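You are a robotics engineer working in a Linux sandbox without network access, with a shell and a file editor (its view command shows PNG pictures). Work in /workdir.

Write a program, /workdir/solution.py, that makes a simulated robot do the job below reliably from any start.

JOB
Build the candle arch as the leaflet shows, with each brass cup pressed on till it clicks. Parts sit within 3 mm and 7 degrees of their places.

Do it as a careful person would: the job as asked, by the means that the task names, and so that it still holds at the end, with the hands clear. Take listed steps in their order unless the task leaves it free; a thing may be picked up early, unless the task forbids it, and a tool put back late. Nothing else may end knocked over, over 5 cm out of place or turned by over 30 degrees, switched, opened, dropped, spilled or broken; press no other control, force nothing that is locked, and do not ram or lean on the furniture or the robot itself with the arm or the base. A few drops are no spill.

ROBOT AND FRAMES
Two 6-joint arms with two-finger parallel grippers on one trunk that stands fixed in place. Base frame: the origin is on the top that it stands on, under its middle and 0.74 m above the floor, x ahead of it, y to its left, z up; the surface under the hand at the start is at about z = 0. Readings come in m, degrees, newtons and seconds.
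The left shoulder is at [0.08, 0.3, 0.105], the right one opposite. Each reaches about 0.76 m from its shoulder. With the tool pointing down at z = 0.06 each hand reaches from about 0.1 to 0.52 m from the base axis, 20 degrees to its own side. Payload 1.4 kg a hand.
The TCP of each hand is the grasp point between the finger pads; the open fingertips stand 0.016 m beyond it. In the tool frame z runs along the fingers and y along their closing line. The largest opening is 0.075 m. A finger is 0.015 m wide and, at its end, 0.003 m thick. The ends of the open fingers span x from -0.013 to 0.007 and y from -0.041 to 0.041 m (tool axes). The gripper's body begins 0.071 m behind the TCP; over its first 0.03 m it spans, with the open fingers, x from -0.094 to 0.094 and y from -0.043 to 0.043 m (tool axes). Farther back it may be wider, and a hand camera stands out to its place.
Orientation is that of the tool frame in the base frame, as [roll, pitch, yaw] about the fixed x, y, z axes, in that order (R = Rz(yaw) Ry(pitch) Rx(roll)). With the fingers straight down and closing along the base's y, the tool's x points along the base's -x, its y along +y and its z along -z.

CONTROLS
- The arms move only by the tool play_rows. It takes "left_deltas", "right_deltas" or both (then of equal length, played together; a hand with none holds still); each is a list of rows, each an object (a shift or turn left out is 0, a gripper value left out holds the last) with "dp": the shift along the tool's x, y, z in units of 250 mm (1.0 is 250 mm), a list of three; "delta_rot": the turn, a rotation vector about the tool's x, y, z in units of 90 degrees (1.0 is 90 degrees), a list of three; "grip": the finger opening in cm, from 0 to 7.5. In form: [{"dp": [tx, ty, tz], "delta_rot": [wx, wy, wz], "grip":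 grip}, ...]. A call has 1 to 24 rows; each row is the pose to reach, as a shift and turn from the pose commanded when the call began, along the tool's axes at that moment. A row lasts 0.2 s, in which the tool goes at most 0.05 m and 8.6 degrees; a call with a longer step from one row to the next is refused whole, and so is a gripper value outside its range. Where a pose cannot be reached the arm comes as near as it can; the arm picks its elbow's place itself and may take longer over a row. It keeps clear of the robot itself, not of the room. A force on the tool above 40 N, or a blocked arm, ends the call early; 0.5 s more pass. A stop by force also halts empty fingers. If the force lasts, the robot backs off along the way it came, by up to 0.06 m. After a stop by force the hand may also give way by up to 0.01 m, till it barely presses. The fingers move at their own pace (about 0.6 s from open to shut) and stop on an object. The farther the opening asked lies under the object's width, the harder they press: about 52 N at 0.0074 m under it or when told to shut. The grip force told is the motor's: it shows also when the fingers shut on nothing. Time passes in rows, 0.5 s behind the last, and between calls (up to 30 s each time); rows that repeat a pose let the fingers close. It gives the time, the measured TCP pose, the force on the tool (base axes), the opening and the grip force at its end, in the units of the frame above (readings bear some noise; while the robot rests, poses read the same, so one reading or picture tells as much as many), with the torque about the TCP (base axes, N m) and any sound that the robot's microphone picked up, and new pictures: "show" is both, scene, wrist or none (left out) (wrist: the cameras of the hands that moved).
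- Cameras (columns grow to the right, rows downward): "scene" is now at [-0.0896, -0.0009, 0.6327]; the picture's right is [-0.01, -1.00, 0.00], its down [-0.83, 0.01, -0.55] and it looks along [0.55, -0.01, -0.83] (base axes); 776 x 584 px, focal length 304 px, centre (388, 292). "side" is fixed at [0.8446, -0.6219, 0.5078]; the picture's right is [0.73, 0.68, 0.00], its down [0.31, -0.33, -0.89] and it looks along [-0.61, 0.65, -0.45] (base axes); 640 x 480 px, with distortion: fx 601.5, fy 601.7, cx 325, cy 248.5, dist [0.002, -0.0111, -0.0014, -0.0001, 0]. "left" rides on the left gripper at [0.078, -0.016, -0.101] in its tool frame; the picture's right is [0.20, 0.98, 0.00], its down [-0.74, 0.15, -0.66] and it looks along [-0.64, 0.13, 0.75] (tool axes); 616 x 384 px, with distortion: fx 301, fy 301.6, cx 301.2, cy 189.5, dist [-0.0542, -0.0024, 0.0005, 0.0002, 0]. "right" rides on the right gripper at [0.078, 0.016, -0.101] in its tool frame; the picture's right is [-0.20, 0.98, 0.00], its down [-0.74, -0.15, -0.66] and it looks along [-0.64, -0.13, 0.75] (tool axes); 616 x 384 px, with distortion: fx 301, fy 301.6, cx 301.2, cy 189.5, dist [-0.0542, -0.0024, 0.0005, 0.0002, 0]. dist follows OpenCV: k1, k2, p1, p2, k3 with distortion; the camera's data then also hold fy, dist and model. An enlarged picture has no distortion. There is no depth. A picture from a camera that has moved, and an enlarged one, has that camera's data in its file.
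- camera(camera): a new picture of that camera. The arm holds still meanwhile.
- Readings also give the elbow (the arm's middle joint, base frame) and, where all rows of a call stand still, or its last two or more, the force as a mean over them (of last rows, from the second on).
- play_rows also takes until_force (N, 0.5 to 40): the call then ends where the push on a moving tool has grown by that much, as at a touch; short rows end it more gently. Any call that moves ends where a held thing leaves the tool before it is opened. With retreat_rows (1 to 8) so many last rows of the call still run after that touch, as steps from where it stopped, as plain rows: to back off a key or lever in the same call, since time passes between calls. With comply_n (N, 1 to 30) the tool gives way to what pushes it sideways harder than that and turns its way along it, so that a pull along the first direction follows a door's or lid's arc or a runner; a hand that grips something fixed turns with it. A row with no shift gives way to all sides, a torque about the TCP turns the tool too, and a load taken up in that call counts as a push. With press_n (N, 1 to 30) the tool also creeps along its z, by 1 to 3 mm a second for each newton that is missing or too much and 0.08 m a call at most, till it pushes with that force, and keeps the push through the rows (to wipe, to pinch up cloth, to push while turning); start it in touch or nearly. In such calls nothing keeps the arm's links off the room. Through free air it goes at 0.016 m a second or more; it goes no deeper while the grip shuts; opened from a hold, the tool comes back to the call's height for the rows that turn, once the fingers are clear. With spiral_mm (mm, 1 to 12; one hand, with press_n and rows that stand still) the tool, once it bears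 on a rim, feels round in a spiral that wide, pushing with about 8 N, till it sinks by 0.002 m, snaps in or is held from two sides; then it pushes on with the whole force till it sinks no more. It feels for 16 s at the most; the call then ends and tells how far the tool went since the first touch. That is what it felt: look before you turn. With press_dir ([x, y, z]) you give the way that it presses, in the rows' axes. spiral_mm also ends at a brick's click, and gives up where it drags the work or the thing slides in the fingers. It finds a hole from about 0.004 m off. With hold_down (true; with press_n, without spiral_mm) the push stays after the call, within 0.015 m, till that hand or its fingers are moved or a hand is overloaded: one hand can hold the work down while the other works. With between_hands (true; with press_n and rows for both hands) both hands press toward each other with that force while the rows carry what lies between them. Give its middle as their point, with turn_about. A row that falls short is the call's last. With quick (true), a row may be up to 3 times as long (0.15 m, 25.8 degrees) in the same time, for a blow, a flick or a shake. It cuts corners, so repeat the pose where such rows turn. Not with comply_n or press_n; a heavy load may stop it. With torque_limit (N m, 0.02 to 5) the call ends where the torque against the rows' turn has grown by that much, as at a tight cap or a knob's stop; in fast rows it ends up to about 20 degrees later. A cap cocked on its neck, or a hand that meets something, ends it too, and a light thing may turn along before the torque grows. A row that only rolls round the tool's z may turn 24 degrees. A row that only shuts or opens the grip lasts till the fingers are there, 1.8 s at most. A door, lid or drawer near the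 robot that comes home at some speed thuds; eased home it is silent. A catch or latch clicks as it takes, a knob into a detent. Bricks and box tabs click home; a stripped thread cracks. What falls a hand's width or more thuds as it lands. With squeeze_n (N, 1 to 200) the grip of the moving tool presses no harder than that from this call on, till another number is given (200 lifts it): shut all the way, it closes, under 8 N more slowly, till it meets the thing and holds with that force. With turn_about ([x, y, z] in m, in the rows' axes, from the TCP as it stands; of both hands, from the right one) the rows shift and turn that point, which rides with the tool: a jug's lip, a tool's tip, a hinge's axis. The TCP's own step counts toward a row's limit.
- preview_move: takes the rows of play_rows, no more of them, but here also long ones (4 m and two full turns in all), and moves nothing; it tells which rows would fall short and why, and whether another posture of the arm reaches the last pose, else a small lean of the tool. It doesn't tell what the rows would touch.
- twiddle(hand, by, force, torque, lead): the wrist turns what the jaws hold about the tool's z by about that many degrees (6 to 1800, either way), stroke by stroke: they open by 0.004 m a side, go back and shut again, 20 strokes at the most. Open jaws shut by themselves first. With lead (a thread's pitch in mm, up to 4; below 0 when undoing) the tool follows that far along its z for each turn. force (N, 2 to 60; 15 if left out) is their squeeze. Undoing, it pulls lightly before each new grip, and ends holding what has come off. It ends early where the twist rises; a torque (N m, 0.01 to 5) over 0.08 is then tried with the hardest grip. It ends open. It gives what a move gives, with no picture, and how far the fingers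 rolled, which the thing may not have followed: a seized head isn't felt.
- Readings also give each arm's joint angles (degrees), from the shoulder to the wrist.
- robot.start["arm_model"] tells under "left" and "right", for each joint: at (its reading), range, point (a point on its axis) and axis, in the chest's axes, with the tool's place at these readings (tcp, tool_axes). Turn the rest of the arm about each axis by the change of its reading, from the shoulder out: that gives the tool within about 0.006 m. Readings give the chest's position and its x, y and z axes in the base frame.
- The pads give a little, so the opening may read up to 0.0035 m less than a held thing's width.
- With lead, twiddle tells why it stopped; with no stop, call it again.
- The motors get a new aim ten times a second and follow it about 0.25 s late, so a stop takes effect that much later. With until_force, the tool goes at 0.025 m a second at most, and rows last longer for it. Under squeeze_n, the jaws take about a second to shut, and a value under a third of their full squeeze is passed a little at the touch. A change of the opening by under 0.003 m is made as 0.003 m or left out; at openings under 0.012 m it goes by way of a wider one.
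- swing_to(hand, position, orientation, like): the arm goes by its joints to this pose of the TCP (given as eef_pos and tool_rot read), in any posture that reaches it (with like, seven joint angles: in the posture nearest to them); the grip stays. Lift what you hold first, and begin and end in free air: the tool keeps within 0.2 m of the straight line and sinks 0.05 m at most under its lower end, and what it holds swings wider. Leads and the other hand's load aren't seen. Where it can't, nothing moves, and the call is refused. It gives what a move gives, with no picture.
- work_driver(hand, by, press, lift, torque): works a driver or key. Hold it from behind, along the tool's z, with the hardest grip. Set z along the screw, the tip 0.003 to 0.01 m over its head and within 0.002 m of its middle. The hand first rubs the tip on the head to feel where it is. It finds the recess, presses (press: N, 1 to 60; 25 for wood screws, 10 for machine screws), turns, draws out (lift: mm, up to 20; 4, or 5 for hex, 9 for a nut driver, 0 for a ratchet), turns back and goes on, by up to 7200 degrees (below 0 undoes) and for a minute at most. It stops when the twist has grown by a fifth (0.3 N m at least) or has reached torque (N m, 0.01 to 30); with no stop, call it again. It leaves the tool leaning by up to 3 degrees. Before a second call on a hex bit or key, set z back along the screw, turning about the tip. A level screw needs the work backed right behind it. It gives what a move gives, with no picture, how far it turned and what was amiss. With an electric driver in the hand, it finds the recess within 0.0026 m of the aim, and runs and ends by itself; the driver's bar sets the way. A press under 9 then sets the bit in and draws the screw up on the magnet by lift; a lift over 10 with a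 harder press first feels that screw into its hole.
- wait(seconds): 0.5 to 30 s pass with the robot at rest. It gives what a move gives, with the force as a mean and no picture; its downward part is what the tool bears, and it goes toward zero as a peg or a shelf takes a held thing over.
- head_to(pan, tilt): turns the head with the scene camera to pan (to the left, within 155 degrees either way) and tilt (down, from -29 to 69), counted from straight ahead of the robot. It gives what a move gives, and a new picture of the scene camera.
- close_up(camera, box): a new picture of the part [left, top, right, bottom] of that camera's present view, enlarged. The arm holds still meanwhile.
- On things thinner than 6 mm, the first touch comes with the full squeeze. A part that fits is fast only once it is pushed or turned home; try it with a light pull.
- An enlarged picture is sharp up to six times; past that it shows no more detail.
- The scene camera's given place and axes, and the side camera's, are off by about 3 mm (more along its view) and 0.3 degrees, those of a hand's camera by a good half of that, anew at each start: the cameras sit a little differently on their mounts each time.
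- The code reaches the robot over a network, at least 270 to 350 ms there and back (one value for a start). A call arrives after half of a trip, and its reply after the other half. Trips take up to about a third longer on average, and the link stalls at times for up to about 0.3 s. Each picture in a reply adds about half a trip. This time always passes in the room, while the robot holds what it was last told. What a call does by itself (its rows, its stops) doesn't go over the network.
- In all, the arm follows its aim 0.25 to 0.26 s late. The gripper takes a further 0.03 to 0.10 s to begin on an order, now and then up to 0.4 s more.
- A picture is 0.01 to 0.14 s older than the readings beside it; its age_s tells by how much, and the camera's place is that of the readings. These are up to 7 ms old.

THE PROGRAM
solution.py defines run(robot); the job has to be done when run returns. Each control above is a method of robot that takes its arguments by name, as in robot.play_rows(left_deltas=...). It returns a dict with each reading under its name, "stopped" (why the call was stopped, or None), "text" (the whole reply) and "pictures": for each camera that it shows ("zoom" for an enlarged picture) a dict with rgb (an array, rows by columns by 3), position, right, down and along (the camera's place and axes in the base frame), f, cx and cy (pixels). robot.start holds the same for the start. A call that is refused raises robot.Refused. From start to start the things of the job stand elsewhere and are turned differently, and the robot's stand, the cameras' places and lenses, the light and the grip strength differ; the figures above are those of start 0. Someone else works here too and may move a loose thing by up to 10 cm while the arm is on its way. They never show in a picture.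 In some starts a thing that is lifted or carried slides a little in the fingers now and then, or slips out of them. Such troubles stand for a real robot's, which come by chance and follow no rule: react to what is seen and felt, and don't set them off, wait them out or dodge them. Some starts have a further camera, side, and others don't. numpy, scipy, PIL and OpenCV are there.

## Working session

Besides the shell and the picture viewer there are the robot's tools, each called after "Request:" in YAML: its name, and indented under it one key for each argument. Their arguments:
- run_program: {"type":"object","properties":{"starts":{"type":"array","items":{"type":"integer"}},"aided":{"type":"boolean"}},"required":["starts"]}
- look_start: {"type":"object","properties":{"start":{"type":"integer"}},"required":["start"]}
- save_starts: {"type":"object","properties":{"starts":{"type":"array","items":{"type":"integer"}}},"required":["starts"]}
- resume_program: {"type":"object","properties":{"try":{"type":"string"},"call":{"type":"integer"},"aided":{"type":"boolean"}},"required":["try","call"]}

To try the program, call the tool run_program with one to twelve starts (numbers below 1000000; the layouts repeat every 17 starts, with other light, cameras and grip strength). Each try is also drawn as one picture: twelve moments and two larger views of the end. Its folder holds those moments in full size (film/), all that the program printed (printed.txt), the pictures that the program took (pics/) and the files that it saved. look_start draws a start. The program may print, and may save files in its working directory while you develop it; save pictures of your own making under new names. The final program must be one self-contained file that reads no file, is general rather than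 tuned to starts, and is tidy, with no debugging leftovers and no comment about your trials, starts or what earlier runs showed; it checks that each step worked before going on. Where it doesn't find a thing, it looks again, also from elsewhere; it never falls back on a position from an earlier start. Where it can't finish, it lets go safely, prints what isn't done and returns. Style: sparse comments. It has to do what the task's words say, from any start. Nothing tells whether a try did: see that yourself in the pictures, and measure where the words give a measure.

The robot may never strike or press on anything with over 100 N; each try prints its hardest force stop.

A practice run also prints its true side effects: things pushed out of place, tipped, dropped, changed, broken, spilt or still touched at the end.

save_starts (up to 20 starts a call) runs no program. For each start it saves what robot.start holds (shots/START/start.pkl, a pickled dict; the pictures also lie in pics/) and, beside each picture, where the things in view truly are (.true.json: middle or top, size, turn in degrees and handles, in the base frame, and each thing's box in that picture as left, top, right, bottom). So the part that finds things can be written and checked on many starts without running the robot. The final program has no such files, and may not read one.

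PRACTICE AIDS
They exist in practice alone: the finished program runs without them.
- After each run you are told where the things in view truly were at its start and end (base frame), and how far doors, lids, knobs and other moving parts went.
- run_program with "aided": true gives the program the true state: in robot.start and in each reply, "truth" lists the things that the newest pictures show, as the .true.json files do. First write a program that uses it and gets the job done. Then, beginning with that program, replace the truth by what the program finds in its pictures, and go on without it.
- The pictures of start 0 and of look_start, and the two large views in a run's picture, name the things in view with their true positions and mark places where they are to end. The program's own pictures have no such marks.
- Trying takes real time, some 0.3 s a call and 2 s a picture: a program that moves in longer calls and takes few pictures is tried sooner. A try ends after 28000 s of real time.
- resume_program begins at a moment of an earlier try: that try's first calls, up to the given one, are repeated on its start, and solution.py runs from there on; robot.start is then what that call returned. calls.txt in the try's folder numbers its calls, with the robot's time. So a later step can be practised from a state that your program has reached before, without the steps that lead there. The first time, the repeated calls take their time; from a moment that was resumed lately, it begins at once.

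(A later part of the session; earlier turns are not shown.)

Request:
run_program:
  starts: [102,103,104,105,106,108,109,110,112,113,115,117]
  aided: true

```text
start 102: the program ran to its end; ended at 1303 s after 646 calls; force stops 0; side effects: none; picture: runs/013_start102/film.png
truly, at the start (base frame, m): candle arch foot middle [0.35, 0.021, 0.014], turned -85.0 degrees; short column middle [0.396, 0.473, 0.027], turned 143.0 degrees; medium column middle [0.328, 0.192, 0.029], turned 3.0 degrees; tall column middle [0.34, 0.345, 0.06], turned -90.0 degrees; medium column middle [0.367, 0.265, 0.047], turned 146.0 degrees; short column middle [0.239, 0.215, 0.027], turned 50.0 degrees; wooden heart middle [0.272, 0.425, 0.034], turned -90.0 degrees; wooden star middle [0.272, 0.345, 0.039], turned -90.0 degrees; wooden heart middle [0.272, 0.265, 0.034], turned -90.0 degrees; arch candle middle [0.422, -0.187, 0.052], turned -93.0 degrees; arch candle middle [0.419, -0.235, 0.052], turned -93.0 degrees; arch candle middle [0.417, -0.283, 0.052], turned -93.0 degrees; arch candle middle [0.414, -0.331, 0.052], turned -93.0 degrees; arch candle middle [0.412, -0.379, 0.052], turned -93.0 degrees; brass candle cup middle [0.279, -0.194, 0.022], turned -93.0 degrees; brass candle cup middle [0.16, -0.371, 0.014], turned -97.0 degrees
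truly, at the end (base frame, m): candle arch foot middle [0.354, 0.02, 0.014], turned -84.0 degrees; short column middle [0.383, -0.098, 0.039], turned -49.0 degrees; medium column middle [0.377, -0.038, 0.051], turned 31.0 degrees; tall column middle [0.371, 0.022, 0.064], turned -87.0 degrees; medium column middle [0.365, 0.081, 0.051], turned 46.0 degrees; short column middle [0.358, 0.141, 0.039], turned 42.0 degrees; wooden heart middle [0.318, 0.106, 0.04], turned 96.0 degrees; wooden star middle [0.327, 0.017, 0.045], turned 96.0 degrees; wooden heart middle [0.336, -0.073, 0.04], turned -84.0 degrees; arch candle middle [0.365, 0.082, 0.138], turned -65.0 degrees; arch candle middle [0.358, 0.141, 0.113], turned -45.0 degrees; arch candle middle [0.371, 0.022, 0.163], turned -57.0 degrees; arch candle middle [0.383, -0.098, 0.113], turned -54.0 degrees; arch candle middle [0.377, -0.037, 0.138], turned -44.0 degrees; brass candle cup middle [0.358, 0.141, 0.072], turned -60.0 degrees; brass candle cup middle [0.371, 0.022, 0.122], turned 9.0 degrees
 gap 18.8 miss [-0.1  0.  -0.6] force [1.2 0.3 0. ]
    travel right 32 [14. 16.] 14.0 3.1
  hold tight 0.63 20.0 [-0.3 -0.1  0.1 -0.1  0.8  0. ] wide 0.56 19.0 [-1.1 -0.2 -3.3 -0.3 -5.1  0. ]
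    [fit081 call 611]
insert candle share 0.63 0.6 0.2 hold [-0.3 -0.1  0.  -0.1  0.8  0. ] foot [ 1.8 -0.1] owner [-0.1  0. ] q [ 40.  13. -12.  62.  -4.   1.]
  above [-0.5  0.3 19.4]
  down True [1.6 0.8 2.9] [-2.1 -2.6 -1.9]
  press 15 [ 0.3  0.6 -0.5] [-2.6 -3.3 15.6]
  eased [1.8 1.5 2.3] [-0.4 -1.7 -0.1]
  press 25 [-1.6  1.4 -5.6] [-1.4 -3.4 22.1]
  press 35 [-3.4  0.9 -8.9] [-3.1 -4.2 28.8]
  eased [2.3 1.5 2.8] [-1.  -1.5 -1.9]
    [fit082 call 622]
  left 0.64 0.0 [ 0.   0.1  2.6 -0.1 -0.1  0. ] foot [-0.9  0.9]
plan right 54 cost 1.4 direct
    travel right 11 [23. 23.] 23.0 2.6
    [fit083 call 624]
pick candle [ 417.4 -277.8   50. ] moved [0.5 0.6 0. ] share 0.71 50 q [ 3. -2. 22. 45.  0. -6.]
  gap 18.8 miss [-0.9 -0.  -0.1] force [-1.2 -0.2  0.5]
    travel right 9 [14. 16.] 14.0 3.2
  hold tight 0.55 17.0 [ 0.1 -0.1  1.7 -0.1 -0.2  0. ] wide 0.49 17.0 [ -1.1  -0.3  -8.6  -0.5 -15.9   0. ]
    [fit084 call 631]
insert candle share 0.55 0.62 0.2 hold [ 0.1 -0.1  1.7 -0.1 -0.2  0. ] foot [-0.1 -0.4] owner [ 0.8 -0.1] q [ 45.  30. -42.  77.  -1.  -3.]
  above [-0.1  0.4 21.1]
  down False [ 1.6  0.9 -1. ] [0.5 0.3 3.7]
  press 15 [ 2.3  0.5 -3.8] [-1.1 -1.7 16.1]
  eased [ 4.9  0.1 -0.9] [-1.1 -0.9 -0.8]
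    [fit085 call 640]
  left 0.58 0.0 [-0.   0.   1.2 -0.1  0.1  0. ] foot [-0.1  0. ]
    travel right 6 [20. 40.] 20.0 -6.5
fixture foot [2.44 2.42 0.61]
fixture wood tray [1.83 0.62 0.65 1.84 0.96]
fixture candle tray [2.91 2.91 0.66]
fixture leaflet 1.45
fixture basket 1.27
review star [326.  21.  43.] 0.75 71
review heart [317. 111.  38.] 0.93 66
review heart [336. -69.  38.] 0.91 66
review short column [357. 145.  39.] 0.72 38
review medium column [376. -34.  51.] 0.73 40
review cup [357. 145.  73.] 0.7 112
review short column [381. -94.  39.] 0.57 24
review medium column [364.  86.  51.] 0.87 40
review tall column [370.  26.  64.] 0.82 44
review cup [382. -94.  73.] 0.66 69
review cup [364.  85.  97.] 0.68 73
review cup [376. -34.  97.] 0.66 69
review cup [370.  26. 122.] 0.66 70
review candle [357. 146. 111.] 0.9 100
review candle [383. -94. 112.] 0.88 50
review candle [363.  85. 136.] 0.7 50
review candle [376. -33. 135.] 0.67 50
review candle [368.  25. 161.] 0.7 41
    [fit086 call 646]
search: missing [] looks at []
The candle arch is built.

start 103: the program crashed; ended at 0 s after 1 calls; force stops 0; side effects: none; picture: runs/013_start103/film.png
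truly, at the start (base frame, m): candle arch foot middle [0.324, -0.069, 0.014], turned -93.0 degrees; short column middle [0.356, 0.226, 0.035], turned 132.0 degrees; medium column middle [0.419, 0.128, 0.039], turned -140.0 degrees; tall column middle [0.335, 0.283, 0.06], turned -90.0 degrees; medium column middle [0.421, 0.371, 0.047], turned 133.0 degrees; short column middle [0.363, 0.326, 0.035], turned -6.0 degrees; wooden heart middle [0.267, 0.363, 0.034], turned -90.0 degrees; wooden star middle [0.267, 0.283, 0.039], turned -90.0 degrees; wooden heart middle [0.267, 0.203, 0.034], turned -90.0 degrees; arch candle middle [0.41, -0.289, 0.052], turned -90.0 degrees; arch candle middle [0.41, -0.337, 0.052], turned -90.0 degrees; arch candle middle [0.41, -0.385, 0.052], turned -90.0 degrees; arch candle middle [0.41, -0.433, 0.052], turned -90.0 degrees; arch candle middle [0.41, -0.481, 0.052], turned -90.0 degrees; brass candle cup middle [0.255, -0.267, 0.022], turned -113.0 degrees; brass candle cup middle [0.195, -0.34, 0.014], turned -128.0 degrees
truly, at the end (base frame, m): candle arch foot middle [0.324, -0.069, 0.014], turned -93.0 degrees; short column middle [0.356, 0.226, 0.035], turned 132.0 degrees; medium column middle [0.419, 0.128, 0.039], turned -140.0 degrees; tall column middle [0.335, 0.283, 0.06], turned -90.0 degrees; medium column middle [0.421, 0.371, 0.047], turned 133.0 degrees; short column middle [0.363, 0.326, 0.035], turned -6.0 degrees; wooden heart middle [0.267, 0.363, 0.034], turned -90.0 degrees; wooden star middle [0.267, 0.283, 0.039], turned -90.0 degrees; wooden heart middle [0.267, 0.203, 0.034], turned -90.0 degrees; arch candle middle [0.41, -0.289, 0.052], turned -90.0 degrees; arch candle middle [0.41, -0.337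, 0.052], turned -90.0 degrees; arch candle middle [0.41, -0.385, 0.052], turned -90.0 degrees; arch candle middle [0.41, -0.433, 0.052], turned -90.0 degrees; arch candle middle [0.41, -0.481, 0.052], turned -90.0 degrees; brass candle cup middle [0.255, -0.267, 0.022], turned -113.0 degrees; brass candle cup middle [0.195, -0.34, 0.014], turned -128.0 degrees
Traceback (most recent call last):
  File "/workdir/dev/arch.py", line 693, in play
    self.reading = self.robot.play_rows(**{f'{self.hand}_deltas': self.rows(goals[k:k + 24], push)}, **options)
                   ~~~~~~~~~~~~~~~~~~~~^^^^^^^^^^^^^^^^^^^^^^^^^^^^^^^^^^^^^^^^^^^^^^^^^^^^^^^^^^^^^^^^^^^^^^^^
  File "/workdir/dev/rec.py", line 17, in call
    try: r=getattr(s._r,n)(**kw)
           ~~~~~~~~~~~~~~~^^^^^^
Refused: 7.51 is not a number from 0 to 7.5

During handling of the above exception, another exception occurred:

Traceback (most recent call last):
  File "solution.py", line 6, in run
    arch.run(rec.Dev(robot))
    ~~~~~~~~^^^^^^^^^^^^^^^^
  File "/workdir/dev/arch.py", line 1479, in run
    Job(robot).build()
    ~~~~~~~~~~~~~~~~^^
  File "/workdir/dev/arch.py", line 1461, in build
    self.survey()
    ~~~~~~~~~~~^^
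  File "/workdir/dev/arch.py", line 1224, in survey
    arm.play(arm.paced(legs(arm.goal, overhead(arm.goal), arm.parked, arm.parked)))
    ~~~~~~~~^^^^^^^^^^^^^^^^^^^^^^^^^^^^^^^^^^^^^^^^^^^^^^^^^^^^^^^^^^^^^^^^^^^^^^^
  File "/workdir/dev/arch.py", line 696, in play
    raise Trouble(f'a move was refused: {why}')
arch.Trouble: a move was refused: 7.51 is not a number from 0 to 7.5

start 104: the program ran to its end; ended at 1271 s after 616 calls; force stops 1, the hardest at 40 N; side effects: none; picture: runs/013_start104/film.png
truly, at the start (base frame, m): candle arch foot middle [0.287, -0.16, 0.014], turned -38.0 degrees; short column middle [0.485, 0.252, 0.011], turned -91.0 degrees; medium column middle [0.384, 0.075, 0.047], turned 159.0 degrees; tall column middle [0.34, 0.145, 0.06], turned -90.0 degrees; medium column middle [0.418, 0.138, 0.047], turned 20.0 degrees; short column middle [0.34, 0.06, 0.035], turned -90.0 degrees; wooden heart middle [0.272, 0.225, 0.034], turned -90.0 degrees; wooden star middle [0.272, 0.145, 0.039], turned -90.0 degrees; wooden heart middle [0.272, 0.065, 0.034], turned -90.0 degrees; arch candle middle [0.41, -0.389, 0.052], turned -90.0 degrees; arch candle middle [0.41, -0.437, 0.052], turned -90.0 degrees; arch candle middle [0.41, -0.485, 0.052], turned -90.0 degrees; arch candle middle [0.41, -0.533, 0.052], turned -90.0 degrees; arch candle middle [0.41, -0.581, 0.052], turned -90.0 degrees; brass candle cup middle [0.268, -0.403, 0.022], turned -90.0 degrees; brass candle cup middle [0.11, -0.454, 0.014], turned 88.0 degrees
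truly, at the end (base frame, m): candle arch foot middle [0.288, -0.161, 0.014], turned -38.0 degrees; short column middle [0.393, -0.221, 0.039], turned -155.0 degrees; medium column middle [0.346, -0.184, 0.051], turned 128.0 degrees; tall column middle [0.299, -0.148, 0.064], turned -116.0 degrees; medium column middle [0.251, -0.111, 0.051], turned -23.0 degrees; short column middle [0.204, -0.074, 0.039], turned -55.0 degrees; wooden heart middle [0.343, -0.237, 0.04], turned 143.0 degrees; wooden star middle [0.271, -0.182, 0.045], turned 143.0 degrees; wooden heart middle [0.2, -0.127, 0.04], turned -38.0 degrees; arch candle middle [0.204, -0.074, 0.113], turned -8.0 degrees; arch candle middle [0.394, -0.221, 0.113], turned -58.0 degrees; arch candle middle [0.251, -0.111, 0.138], turned -17.0 degrees; arch candle middle [0.346, -0.185, 0.138], turned -47.0 degrees; arch candle middle [0.299, -0.147, 0.163], turned -17.0 degrees; brass candle cup middle [0.346, -0.184, 0.097], turned -41.0 degrees; brass candle cup middle [0.299, -0.148, 0.122], turned -139.0 degrees
 [-0.2 -0.5  0. ] share 0.82 50 q [-36.  13.   1.  50.   4. -18.]
  gap 18.7 miss [ 0.3 -0.  -0.1] force [ 0.6  0.2 -0.6]
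    travel right 19 [14. 16.] 14.0 2.6
  hold tight 0.57 18.0 [ 0.2 -0.   1.8 -0.  -0.1  0. ] wide 0.51 21.0 [ -2.3  -0.3 -17.   -0.5 -23.2   0. ]
    [fit079 call 584]
insert candle share 0.57 0.59 0.59 hold [ 0.2 -0.   1.7 -0.  -0.2  0. ] foot [-0.7  0.1] owner [-0.1 -0.5] q [24. -6.  4. 65. -2. -1.]
  above [ 0.4 -0.3 20.4]
  down True [ 0.7 -0.1  1.4] [ 0.2 -1.4 -0.3]
  press 15 [-0.2  0.3 -0.2] [-0.8 -2.5 12.7]
  eased [ 0.9 -0.1  1.9] [-0.4 -1.6 -3. ]
    [fit080 call 592]
  left 0.75 0.0 [-0.  -0.   0.9 -0.3 -0.1  0. ] foot [-0.8 -0.7]
plan right 54 cost 1.2 direct
    travel right 7 [20. 23.] 20.0 2.5
    [fit081 call 594]
pick candle [ 408.5 -580.    50. ] moved [ 0.2 -0.2  0. ] share 0.69 50 q [-39.  10.   7.  39.  -2.  -3.]
  gap 18.7 miss [ 0.6  0.  -1.2] force [0.  0.7 0.1]
    travel right 19 [14. 16.] 14.0 2.9
  hold tight 0.63 20.0 [ 0.1 -0.1  1.7 -0.  -0.4  0. ] wide 0.68 24.0 [-1.1 -0.2 -3.9 -0.3 -9.8  0. ]
    [fit082 call 602]
insert candle share 0.63 0.73 0.5 hold [ 0.2 -0.1  1.6 -0.  -0.5  0. ] foot [-0.4  0.1] owner [ 0.9 -0.2] q [ 35. -17.   9.  64.  -3.   0.]
  above [ 0.5  0.2 19.3]
  down True [ 4.5  1.6 -0.2] [-3.  -0.6 -1.5]
  press 15 [ 2.   1.7 -2.5] [-2.4  0.2 14. ]
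  eased [ 2.9  1.3 -0.4] [-0.7  0.  -0.9]
    [fit083 call 610]
  left 0.66 0.0 [ 0.   0.1  0.4 -0.   0.1  0. ] foot [0.4 0.2]
    travel right 6 [20. 40.] 20.0 -5.6
fixture foot [2.33 2.34 0.77]
fixture wood tray [1.97 1.97 0.99 0.56 0.57]
fixture candle tray [2.88 2.89 0.58]
fixture leaflet 1.57
fixture basket 1.15
review star [ 270. -182.   43.] 0.86 145
review heart [ 198. -126.   38.] 0.92 124
review heart [ 341. -237.   38.] 0.86 134
review short column [202. -73.  39.] 0.48 20
review short column [ 391. -220.   39.] 0.54 22
review medium column [ 249. -110.   51.] 0.66 38
review medium column [ 344. -183.   51.] 0.79 48
review tall column [ 296. -147.   64.] 0.92 44
review cup [202. -73.  72.] 0.65 74
review cup [ 391. -220.   72.] 0.69 73
review cup [ 249. -110.   97.] 0.67 97
review cup [ 344. -183.   97.] 0.67 75
review cup [ 296. -147.  122.] 0.63 130
review candle [202. -73. 111.] 0.88 50
review candle [ 392. -220.  111.] 0.74 73
review candle [ 250. -110.  136.] 0.94 74
review candle [ 345. -184.  136.] 0.84 53
review candle [ 296. -146.  161.] 0.81 81
    [fit084 call 616]
search: missing [] looks at []
The candle arch is built.

start 105: the program ran to its end; ended at 1058 s after 503 calls; force stops 0; side effects: arch cup0 is still touched; picture: runs/013_start105/film.png
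truly, at the start (base frame, m): candle arch foot middle [0.293, 0.02, 0.014], turned 178.0 degrees; short column middle [0.387, 0.346, 0.035], turned -168.0 degrees; medium column middle [0.423, 0.445, 0.047], turned -69.0 degrees; tall column middle [0.34, 0.345, 0.06], turned -90.0 degrees; medium column middle [0.246, 0.215, 0.039], turned -106.0 degrees; short column middle [0.313, 0.447, 0.035], turned 31.0 degrees; wooden heart middle [0.272, 0.425, 0.034], turned -90.0 degrees; wooden star middle [0.272, 0.345, 0.039], turned -90.0 degrees; wooden heart middle [0.272, 0.265, 0.034], turned -90.0 degrees; arch candle middle [0.41, -0.189, 0.052], turned -90.0 degrees; arch candle middle [0.41, -0.237, 0.052], turned -90.0 degrees; arch candle middle [0.41, -0.285, 0.052], turned -90.0 degrees; arch candle middle [0.41, -0.333, 0.052], turned -90.0 degrees; arch candle middle [0.41, -0.381, 0.052], turned -90.0 degrees; brass candle cup middle [0.236, -0.191, 0.022], turned -54.0 degrees; brass candle cup middle [0.214, -0.357, 0.014], turned 114.0 degrees
truly, at the end (base frame, m): candle arch foot middle [0.293, 0.02, 0.014], turned 178.0 degrees; short column middle [0.173, 0.007, 0.039], turned 108.0 degrees; medium column middle [0.352, 0.001, 0.051], turned -139.0 degrees; tall column middle [0.292, 0.003, 0.064], turned -152.0 degrees; medium column middle [0.233, 0.005, 0.051], turned -144.0 degrees; short column middle [0.413, -0.001, 0.039], turned -38.0 degrees; wooden heart middle [0.384, 0.044, 0.04], turned 178.0 degrees; wooden star middle [0.294, 0.047, 0.045], turned 178.0 degrees; wooden heart middle [0.204, 0.05, 0.04], turned 178.0 degrees; arch candle middle [0.41, -0.189, 0.052], turned -90.0 degrees; arch candle middle [0.41, -0.237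, 0.052], turned -90.0 degrees; arch candle middle [0.41, -0.285, 0.052], turned -90.0 degrees; arch candle middle [0.41, -0.333, 0.052], turned -90.0 degrees; arch candle middle [0.41, -0.381, 0.052], turned -90.0 degrees; brass candle cup middle [0.17, 0.007, 0.115], turned -18.0 degrees; brass candle cup middle [0.214, -0.357, 0.014], turned 114.0 degrees
t 0.6 direct
    travel right 5 [40. 22.] 22.0 5.4
    [fit072 call 471]
pick cup [ 230.5 -101.1   13.5] moved [1.1 0.3 0. ] share 0.54 122 q [48. -6. 34. 49.  2. -0.]
  gap 24.0 miss [-0.4 -0.   0.4] force [-1.2 -1.   0.3]
    travel right 2 [40. 24.] 24.0 1.9
  hold tight 0.69 67.0 [-0.9 -0.1  0.4 -0.2 -1.7  0. ] wide 0.69 67.0 [-1.  -0.1  0.5 -0.1 -3.4  0. ]
    [fit073 call 478]
insert cup share 0.68 0.7 0.21 hold [-0.9 -0.1  0.4 -0.1 -1.3  0. ] foot [-0.3  0.1] owner [-0.5  0.9] q [69.  6.  5. 64. -0.  3.]
Trying again, since the short column is not where it was.
plan right 21 cost 0.3 relay
    travel right 5 [40. 40.] 40.0 -8.1
  hold tight 0.66 63.0 [ 0.3 -0.  -0.4 -0.1  1.1  0. ] wide 0.64 61.0 [ 0.2  0.1 -0.2 -0.1  2.7  0. ]
    [fit074 call 483]
put down [ 0.6 -0.6  0.4 -0.2  0.1  0.4] [ 230. -100.    0.] 0 [-0.5  0.8  1. ]
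    travel right 31 [23. 40.] 23.0 5.4
fixture foot [2.44 0.87 2.42]
fixture wood tray [1.91 1.91 0.98 0.49 0.52]
fixture candle tray [2.8  2.81 0.81]
fixture leaflet 1.51
fixture basket 1.26
review candle [ 410. -193.   50.] 0.8 100
review candle [ 409. -241.   50.] 0.74 100
review candle [ 409. -289.   50.] 0.72 69
review candle [ 409. -337.   50.] 0.74 50
review candle [ 409. -385.   50.] 0.73 50
review cup [ 142. -243.   14.] 0.67 182
review cup [ 212. -361.   14.] 0.68 116
review cup [ 312. -156.   17.] 0.68 218
review star [295.  43.  43.] 0.69 81
review heart [385.  40.  38.] 0.75 66
review heart [205.  46.  38.] 0.74 67
review short column [413.  -5.  39.] 0.62 17
review short column [173.   3.  39.] 0.89 76
review medium column [353.  -3.  51.] 0.87 56
review medium column [233.   2.  51.] 0.9 84
review tall column [292.  -1.  64.] 0.86 80
review cup [412.  -5.  72.] 0.67 104
review cup [ 229. -101.   14.] 0.66 113
    [fit075 call 493]
search: missing [] looks at []
plan right 21 cost 0.6 direct
    travel right 5 [40. 22.] 22.0 5.4
    [fit076 call 496]
pick cup [ 230.1 -100.1   13.6] moved [1.  0.6 0.1] share 0.53 122 q [48. -6. 34. 49.  2. -0.]
  gap 24.0 miss [-0.1  0.  -0.3] force [-2.1 -0.9  0. ]
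    travel right 2 [40. 24.] 24.0 1.9
  hold tight 0.67 65.0 [-0.3  0.   0.3 -0.3 -3.1  0. ] wide 0.68 66.0 [-0.7 -0.1  0.7 -0.2 -4.2  0. ]
    [fit077 call 503]
insert cup share 0.68 0.72 0.18 hold [-0.4  0.   0.3 -0.2 -3.   0. ] foot [ 0.2 -0.2] owner [-0.4  0.8] q [69.  7.  5. 64. -0.  3.]
Trying again, since the short column is not where it was.
Not done: cup, cup, cup, cup, candle, candle, candle, candle, candle

start 106: the program ran to its end; ended at 1112 s after 518 calls; force stops 0; side effects: arch cup3 is still touched; picture: runs/013_start106/film.png
truly, at the start (base frame, m): candle arch foot middle [0.287, -0.001, 0.014], turned -172.0 degrees; short column middle [0.352, 0.317, 0.035], turned -106.0 degrees; medium column middle [0.409, 0.271, 0.047], turned 114.0 degrees; tall column middle [0.341, 0.36, 0.06], turned -93.0 degrees; medium column middle [0.337, 0.401, 0.047], turned 145.0 degrees; short column middle [0.375, 0.214, 0.027], turned -31.0 degrees; wooden heart middle [0.278, 0.444, 0.034], turned -93.0 degrees; wooden star middle [0.273, 0.364, 0.039], turned -93.0 degrees; wooden heart middle [0.268, 0.284, 0.034], turned -93.0 degrees; arch candle middle [0.41, -0.189, 0.052], turned -90.0 degrees; arch candle middle [0.41, -0.237, 0.052], turned -90.0 degrees; arch candle middle [0.41, -0.285, 0.052], turned -90.0 degrees; arch candle middle [0.41, -0.333, 0.052], turned -90.0 degrees; arch candle middle [0.41, -0.381, 0.052], turned -90.0 degrees; brass candle cup middle [0.256, -0.17, 0.022], turned 76.0 degrees; brass candle cup middle [0.243, -0.289, 0.022], turned 38.0 degrees
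truly, at the end (base frame, m): candle arch foot middle [0.287, -0.001, 0.014], turned -172.0 degrees; short column middle [0.17, -0.034, 0.039], turned -133.0 degrees; medium column middle [0.349, -0.01, 0.051], turned 70.0 degrees; tall column middle [0.289, -0.018, 0.064], turned -150.0 degrees; medium column middle [0.23, -0.026, 0.051], turned 22.0 degrees; short column middle [0.408, -0.001, 0.039], turned -53.0 degrees; wooden heart middle [0.373, 0.038, 0.04], turned -172.0 degrees; wooden star middle [0.283, 0.026, 0.045], turned -172.0 degrees; wooden heart middle [0.194, 0.014, 0.04], turned -172.0 degrees; arch candle middle [0.41, -0.189, 0.052], turned -90.0 degrees; arch candle middle [0.41, -0.237, 0.052], turned -90.0 degrees; arch candle middle [0.41, -0.285, 0.052], turned -90.0 degrees; arch candle middle [0.41, -0.333, 0.052], turned -90.0 degrees; arch candle middle [0.41, -0.381, 0.052], turned -90.0 degrees; brass candle cup middle [0.256, -0.17, 0.022], turned 76.0 degrees; brass candle cup middle [0.243, -0.289, 0.022], turned 38.0 degrees
6 direct
    travel right 2 [40. 23.] 23.0 4.5
    [fit074 call 486]
pick cup [391.3 -99.5  13.4] moved [ 0.5 -0.3 -0.1] share 0.52 122 q [32. 19.  5. 50. -1. -0.]
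  gap 24.1 miss [ 0.1 -0.  -0.3] force [-0.8 -0.9  1.1]
    travel right 17 [40. 24.] 24.0 2.4
  hold tight 0.66 61.0 [-0.1  0.2  0.8 -0.3 -3.   0. ] wide 0.67 64.0 [-0.6  0.   1.2 -0.2 -4.5  0. ]
    [fit075 call 493]
insert cup share 0.65 0.76 0.2 hold [-0.3  0.1  1.  -0.2 -2.2  0. ] foot [-0.2  0. ] owner [-0.5  1.2] q [70. -2. 14. 61. -3. -1.]
Trying again, since the short column is not where it was.
plan right 21 cost 0.3 relay
    travel right 3 [40. 40.] 40.0 -8.2
  hold tight 0.61 59.0 [ 0.4 -0.4 -0.8 -0.1 -0.   0. ] wide 0.56 53.0 [-0.4 -0.2  0.1  0.   4.8  0. ]
    [fit076 call 498]
put down [-0.4  0.9 -0.2 -0.1  0.1 -0. ] [ 390. -100.    0.] 0 [-1.6 -1.4 -0.3]
    travel right 12 [21. 40.] 21.0 4.4
fixture foot [2.55 0.9  2.55]
fixture wood tray [1.85 1.85 0.95 0.53 0.53]
fixture candle tray [2.85 2.85 0.83]
fixture leaflet 1.53
fixture basket 1.26
review candle [ 410. -191.   50.] 0.81 100
review candle [ 410. -239.   50.] 0.76 100
review candle [ 410. -287.   50.] 0.7 68
review candle [ 409. -335.   50.] 0.76 50
review candle [ 409. -383.   50.] 0.73 50
review cup [ 256. -171.   22.] 0.72 226
review cup [ 242. -291.   22.] 0.66 116
review cup [ 268. -369.   22.] 0.58 114
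review star [285.  25.  43.] 0.92 110
review heart [374.  37.  38.] 0.79 76
review heart [195.  13.  38.] 0.92 75
review short column [409.  -3.  39.] 0.64 21
review short column [171. -35.  39.] 0.86 80
review medium column [349. -11.  51.] 0.81 59
review medium column [231. -27.  51.] 0.89 86
review tall column [289. -19.  64.] 0.84 78
review cup [409.  -3.  72.] 0.65 106
review cup [ 389. -101.   14.] 0.66 103
    [fit077 call 508]
search: missing [] looks at []
plan right 21 cost 0.6 direct
    travel right 8 [40. 22.] 22.0 4.6
    [fit078 call 511]
pick cup [ 390.  -100.7   13.5] moved [ 0.6 -0.1  0. ] share 0.54 122 q [32. 18.  7. 49. -2. -0.]
  gap 24.1 miss [ 0.7 -0.   0.2] force [0.9 0.1 1.9]
    travel right 17 [40. 24.] 24.0 2.4
  hold tight 0.66 62.0 [ 0.2  0.1  1.5 -0.2 -2.7  0. ] wide 0.52 50.0 [-0.5  0.1  2.6 -0.2  5.3  0. ]
    [fit079 call 518]
insert cup share 0.64 0.72 0.21 hold [ 0.1  0.1  1.5 -0.2 -2.2  0. ] foot [-0.1 -0.1] owner [-0.5  1.2] q [70. -2. 14. 61. -3. -1.]
Trying again, since the short column is not where it was.
Not done: cup, cup, cup, cup, candle, candle, candle, candle, candle

start 108: the program ran to its end; ended at 1215 s after 604 calls; force stops 0; side effects: arch cup4 is still touched; picture: runs/013_start108/film.png
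truly, at the start (base frame, m): candle arch foot middle [0.343, -0.173, 0.014], turned -100.0 degrees; short column middle [0.471, 0.296, 0.011], turned -19.0 degrees; medium column middle [0.401, 0.152, 0.047], turned 132.0 degrees; tall column middle [0.343, 0.146, 0.06], turned -93.0 degrees; medium column middle [0.245, 0.227, 0.047], turned 161.0 degrees; short column middle [0.399, 0.227, 0.035], turned 81.0 degrees; wooden heart middle [0.279, 0.229, 0.034], turned -93.0 degrees; wooden star middle [0.275, 0.15, 0.039], turned -93.0 degrees; wooden heart middle [0.27, 0.07, 0.034], turned -93.0 degrees; arch candle middle [0.41, -0.389, 0.052], turned -90.0 degrees; arch candle middle [0.41, -0.437, 0.052], turned -90.0 degrees; arch candle middle [0.41, -0.485, 0.052], turned -90.0 degrees; arch candle middle [0.41, -0.533, 0.052], turned -90.0 degrees; arch candle middle [0.41, -0.581, 0.052], turned -90.0 degrees; brass candle cup middle [0.233, -0.355, 0.014], turned -86.0 degrees; brass candle cup middle [0.246, -0.515, 0.022], turned -100.0 degrees
truly, at the end (base frame, m): candle arch foot middle [0.345, -0.172, 0.014], turned -100.0 degrees; short column middle [0.341, -0.293, 0.039], turned -164.0 degrees; medium column middle [0.351, -0.234, 0.051], turned 71.0 degrees; tall column middle [0.516, -0.202, 0.011], turned -179.0 degrees; medium column middle [0.372, -0.116, 0.051], turned 80.0 degrees; short column middle [0.382, -0.057, 0.039], turned 41.0 degrees; wooden heart middle [0.303, -0.256, 0.04], turned -100.0 degrees; wooden star middle [0.319, -0.167, 0.045], turned -100.0 degrees; wooden heart middle [0.334, -0.079, 0.04], turned -100.0 degrees; arch candle middle [0.41, -0.389, 0.052], turned -90.0 degrees; arch candle middle [0.41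, -0.437, 0.052], turned -90.0 degrees; arch candle middle [0.41, -0.485, 0.052], turned -90.0 degrees; arch candle middle [0.41, -0.533, 0.052], turned -90.0 degrees; arch candle middle [0.41, -0.581, 0.052], turned -90.0 degrees; brass candle cup middle [0.351, -0.234, 0.097], turned -44.0 degrees; brass candle cup middle [0.382, -0.057, 0.072], turned -27.0 degrees
.5
   BEST cup [ 236.8 -354.5   13.5] 0 [(np.float64(0.65), np.float64(55.2), 0), (np.float64(0.62), np.float64(44.1), 180), (np.float64(0.6), np.float64(39.1), 23), (np.float64(0.42), np.float64(18.3), 112)] 6
search: missing [] looks at [[237.0, -354.0, 13.0]]
    fit cup [ 236.8 -354.5   13.5] 0 118 0.64 0.64 0
    fit cup [ 234.6 -348.5   18. ] 48 -101 0.43 0.43 0
    fit cup [ 235.9 -350.9   17.2] 113 49 0.34 0.34 1.1
    fit cup [ 233.2 -350.7   13.4] 180 -71 0.59 0.59 0
    fit cup [ 231.  -346.6   23.1] 27 -100 0.52 0.52 0
    fit cup [ 233.8 -347.9   19.4] 41 -94 0.41 0.41 0
   BEST cup [ 236.8 -354.5   13.5] 0 [(np.float64(0.64), np.float64(54.7), 0), (np.float64(0.59), np.float64(40.1), 180), (np.float64(0.52), np.float64(29.5), 27), (np.float64(0.43), np.float64(19.6), 48)] 6
search: missing [] looks at []
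plan right 21 cost 0.9 direct
    travel right 5 [40. 20.] 20.0 4.8
    [fit068 call 576]
pick cup [ 237.3 -354.7   13.7] moved [ 0.4 -0.1  0.2] share 0.53 124 q [-14. -19.  43.  59.  -3.  13.]
  gap 24.1 miss [-0.5 -0.   0.8] force [ 0.4  0.1 -0.1]
    travel right 35 [24. 24.] 24.0 2.3
  hold tight 0.7 66.0 [ 0.  -0.3  1.2 -0.1 -0.3  0. ] wide 0.62 59.0 [-0.3 -0.2  1.6 -0.1  0.5  0. ]
    [fit069 call 583]
insert cup share 0.65 0.78 0.89 hold [-0.1 -0.3  1.3 -0.1  0.2  0. ] foot [-0.4 -1.2] owner [-0.2 -0.3] q [12.  8. -1. 76. -0.  1.]
  above [-1.  -0.4 10.5]
  !! thud stopped in row 6 (right hand): the force on the tool changed by as much as was asked; the commanded pose now lies on the row's line, as far along as the tool got
  down True [-2.8 -0.6  2.2] [-0.1  0.3  2.6]
  press 15 [-3.8  0.4 -0.4] [ 0.   0.4 14.4]
  !! snap None
  press 23 [-3.3 -0.1 -2.1] [ 0.3  1.  19.8]
  eased [-3.7 -0.3  1.6] [1.2 0.9 0.2]
    [fit070 call 594]
  left 0.64 0.0 [ 0.1 -0.   0.1 -0.3 -1.1  0. ] foot [-1.1  0.9]
plan right 23 cost 1.0 direct
    travel right 8 [25. 22.] 22.0 2.5
    [fit071 call 596]
pick cup [ 371.  -489.1   22.7] moved [ 1.7 -0.9 -0.1] share 0.61 120 q [-32.  12.  15.  50.   7. -20.]
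  gap 24.3 miss [-0.8 -0.   0.7] force [-1.4  0.5  0.4]
    travel right 13 [15. 24.] 15.0 2.5
  hold tight 0.6 59.0 [-0.5 -0.3 -1.5 -0.2 -1.3  0. ] wide 0.61 61.0 [-1.5 -0.1 -0.1 -0.3 -6.3  0. ]
    [fit072 call 604]
insert cup share 0.59 0.0 0.37 hold [-0.5 -0.3 -1.5 -0.1 -0.8  0. ] foot [0.5 0.6] owner [-0.1 -0.1] q [22.  6. -4. 72. -1. -0.]
Trying again, since the tall column is not where it was.
Not done: cup, candle, candle, candle, candle, candle

start 109: the program ran to its end; ended at 1101 s after 442 calls; force stops 1, the hardest at 79 N; side effects: none; picture: runs/013_start109/film.png
truly, at the start (base frame, m): candle arch foot middle [0.322, 0.143, 0.014], turned -90.0 degrees; short column middle [0.413, 0.509, 0.035], turned 19.0 degrees; medium column middle [0.343, 0.329, 0.047], turned 9.0 degrees; tall column middle [0.34, 0.445, 0.06], turned -90.0 degrees; medium column middle [0.287, 0.604, 0.011], turned -172.0 degrees; short column middle [0.408, 0.449, 0.035], turned -95.0 degrees; wooden heart middle [0.272, 0.525, 0.034], turned -90.0 degrees; wooden star middle [0.272, 0.445, 0.039], turned -90.0 degrees; wooden heart middle [0.272, 0.365, 0.034], turned -90.0 degrees; arch candle middle [0.41, -0.089, 0.052], turned -90.0 degrees; arch candle middle [0.41, -0.137, 0.052], turned -90.0 degrees; arch candle middle [0.41, -0.185, 0.052], turned -90.0 degrees; arch candle middle [0.41, -0.233, 0.052], turned -90.0 degrees; arch candle middle [0.41, -0.281, 0.052], turned -90.0 degrees; brass candle cup middle [0.291, -0.082, 0.022], turned -166.0 degrees; brass candle cup middle [0.268, -0.185, 0.022], turned -90.0 degrees
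truly, at the end (base frame, m): candle arch foot middle [0.315, 0.146, 0.014], turned -93.0 degrees; short column middle [0.327, 0.026, 0.039], turned -77.0 degrees; medium column middle [0.334, 0.205, 0.051], turned -23.0 degrees; tall column middle [0.308, 0.099, 0.039], turned 170.0 degrees; medium column middle [0.329, 0.085, 0.051], turned -3.0 degrees; short column middle [0.337, 0.265, 0.039], turned -124.0 degrees; wooden heart middle [0.284, 0.057, 0.04], turned 87.0 degrees; wooden star middle [0.288, 0.147, 0.045], turned 87.0 degrees; wooden heart middle [0.292, 0.237, 0.04], turned -93.0 degrees; arch candle middle [0.412, -0.089, 0.052], turned -90.0 degrees; arch candle middle [0.412, -0.137, 0.052], turned -90.0 degrees; arch candle middle [0.412, -0.185, 0.052], turned -90.0 degrees; arch candle middle [0.411, -0.233, 0.052], turned -90.0 degrees; arch candle middle [0.411, -0.281, 0.052], turned -90.0 degrees; brass candle cup middle [0.337, 0.265, 0.072], turned -119.0 degrees; brass candle cup middle [0.171, 0.002, 0.014], turned -84.0 degrees
.] 0.82 83
review medium column [327.  86.  51.] 0.85 26
review cup [334. 267.  72.] 0.67 166
review cup [325.  26.  72.] 0.65 111
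review cup [332. 206.  97.] 0.72 229
review cup [327.  86.  97.] 0.72 113
review cup [169.   3.  13.] 0.62 121
review tall column [305.  99.  40.] 0.88 72
    [fit059 call 428]
search: missing [] looks at []
Trying again, since there is no way to bring a tall column to its place.
fixture foot [2.69 2.69 0.76]
fixture wood tray [1.79 1.78 0.91 0.45 0.48]
fixture candle tray [2.92 2.92 0.94]
fixture leaflet 1.57
fixture basket 1.27
review candle [411. -88.  50.] 0.77 50
review candle [ 411. -136.   50.] 0.79 73
review candle [ 411. -184.   50.] 0.82 100
review candle [ 410. -232.   50.] 0.8 100
review candle [ 410. -280.   50.] 0.8 79
review star [286. 149.  43.] 0.72 135
review heart [290. 239.  38.] 0.89 144
review heart [282.  58.  38.] 0.9 69
review short column [334. 267.  39.] 0.67 50
review short column [325.  27.  39.] 0.57 24
review medium column [332. 207.  51.] 0.83 83
review medium column [327.  86.  51.] 0.85 26
review cup [334. 266.  72.] 0.69 166
review cup [325.  26.  72.] 0.66 111
review cup [332. 206.  97.] 0.71 229
review cup [327.  86.  97.] 0.75 113
review cup [169.   3.  13.] 0.63 120
review tall column [305.  99.  40.] 0.88 71
    [fit060 call 435]
search: missing [] looks at []
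Trying again, since there is no way to bring a tall column to its place.
fixture foot [2.71 2.69 0.76]
fixture wood tray [1.81 1.8  0.9  0.45 0.48]
fixture candle tray [2.9  2.92 0.82]
fixture leaflet 1.57
fixture basket 1.28
review candle [411. -88.  50.] 0.77 50
review candle [ 411. -136.   50.] 0.79 73
review candle [ 411. -184.   50.] 0.81 100
review candle [ 410. -232.   50.] 0.8 100
review candle [ 410. -280.   50.] 0.8 79
review star [286. 149.  43.] 0.73 135
review heart [290. 239.  38.] 0.89 146
review heart [282.  58.  38.] 0.9 69
review short column [334. 267.  39.] 0.65 51
review short column [325.  27.  39.] 0.61 24
review medium column [332. 207.  51.] 0.83 83
review medium column [327.  86.  51.] 0.85 26
review cup [334. 266.  72.] 0.7 167
review cup [325.  26.  72.] 0.65 111
review cup [332. 206.  97.] 0.71 229
review cup [327.  86.  97.] 0.74 113
review cup [169.   3.  13.] 0.63 121
review tall column [305.  99.  40.] 0.89 71
    [fit061 call 442]
search: missing [] looks at []
Trying again, since there is no way to bring a tall column to its place.
Not done: tall column, cup, candle, candle, candle, candle, candle

start 110: the program ran to its end; ended at 1445 s after 701 calls; force stops 0; side effects: none; picture: runs/013_start110/film.png
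truly, at the start (base frame, m): candle arch foot middle [0.295, 0.057, 0.014], turned 140.0 degrees; short column middle [0.368, 0.395, 0.035], turned -15.0 degrees; medium column middle [0.389, 0.267, 0.047], turned 50.0 degrees; tall column middle [0.34, 0.345, 0.06], turned -90.0 degrees; medium column middle [0.313, 0.414, 0.047], turned 142.0 degrees; short column middle [0.413, 0.348, 0.035], turned 7.0 degrees; wooden heart middle [0.272, 0.425, 0.034], turned -90.0 degrees; wooden star middle [0.272, 0.345, 0.039], turned -90.0 degrees; wooden heart middle [0.272, 0.265, 0.034], turned -90.0 degrees; arch candle middle [0.41, -0.189, 0.052], turned -90.0 degrees; arch candle middle [0.41, -0.237, 0.052], turned -90.0 degrees; arch candle middle [0.41, -0.285, 0.052], turned -90.0 degrees; arch candle middle [0.41, -0.333, 0.052], turned -90.0 degrees; arch candle middle [0.41, -0.381, 0.052], turned -90.0 degrees; brass candle cup middle [0.257, -0.182, 0.022], turned 144.0 degrees; brass candle cup middle [0.155, -0.297, 0.014], turned 111.0 degrees
truly, at the end (base frame, m): candle arch foot middle [0.295, 0.056, 0.014], turned 140.0 degrees; short column middle [0.376, -0.034, 0.039], turned -136.0 degrees; medium column middle [0.33, 0.005, 0.051], turned 11.0 degrees; tall column middle [0.284, 0.043, 0.064], turned -151.0 degrees; medium column middle [0.238, 0.082, 0.051], turned 72.0 degrees; short column middle [0.192, 0.121, 0.039], turned -54.0 degrees; wooden heart middle [0.243, 0.135, 0.04], turned 140.0 degrees; wooden star middle [0.312, 0.077, 0.045], turned 140.0 degrees; wooden heart middle [0.381, 0.019, 0.04], turned -40.0 degrees; arch candle middle [0.33, 0.005, 0.138], turned -60.0 degrees; arch candle middle [0.284, 0.043, 0.163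], turned -4.0 degrees; arch candle middle [0.238, 0.082, 0.138], turned -96.0 degrees; arch candle middle [0.376, -0.034, 0.113], turned -51.0 degrees; arch candle middle [0.191, 0.121, 0.113], turned -11.0 degrees; brass candle cup middle [0.33, 0.005, 0.097], turned 168.0 degrees; brass candle cup middle [0.238, 0.082, 0.097], turned 161.0 degrees
 0.4  1.3 20. ]
  down True [-1.1  3.9  1.7] [-0.5 -0.1  1.2]
  press 15 [-1.2  3.6 -1.9] [-1.5 -2.4 15.4]
  eased [-1.5  4.4  1.8] [ 0.3 -0.3  2. ]
    [fit082 call 665]
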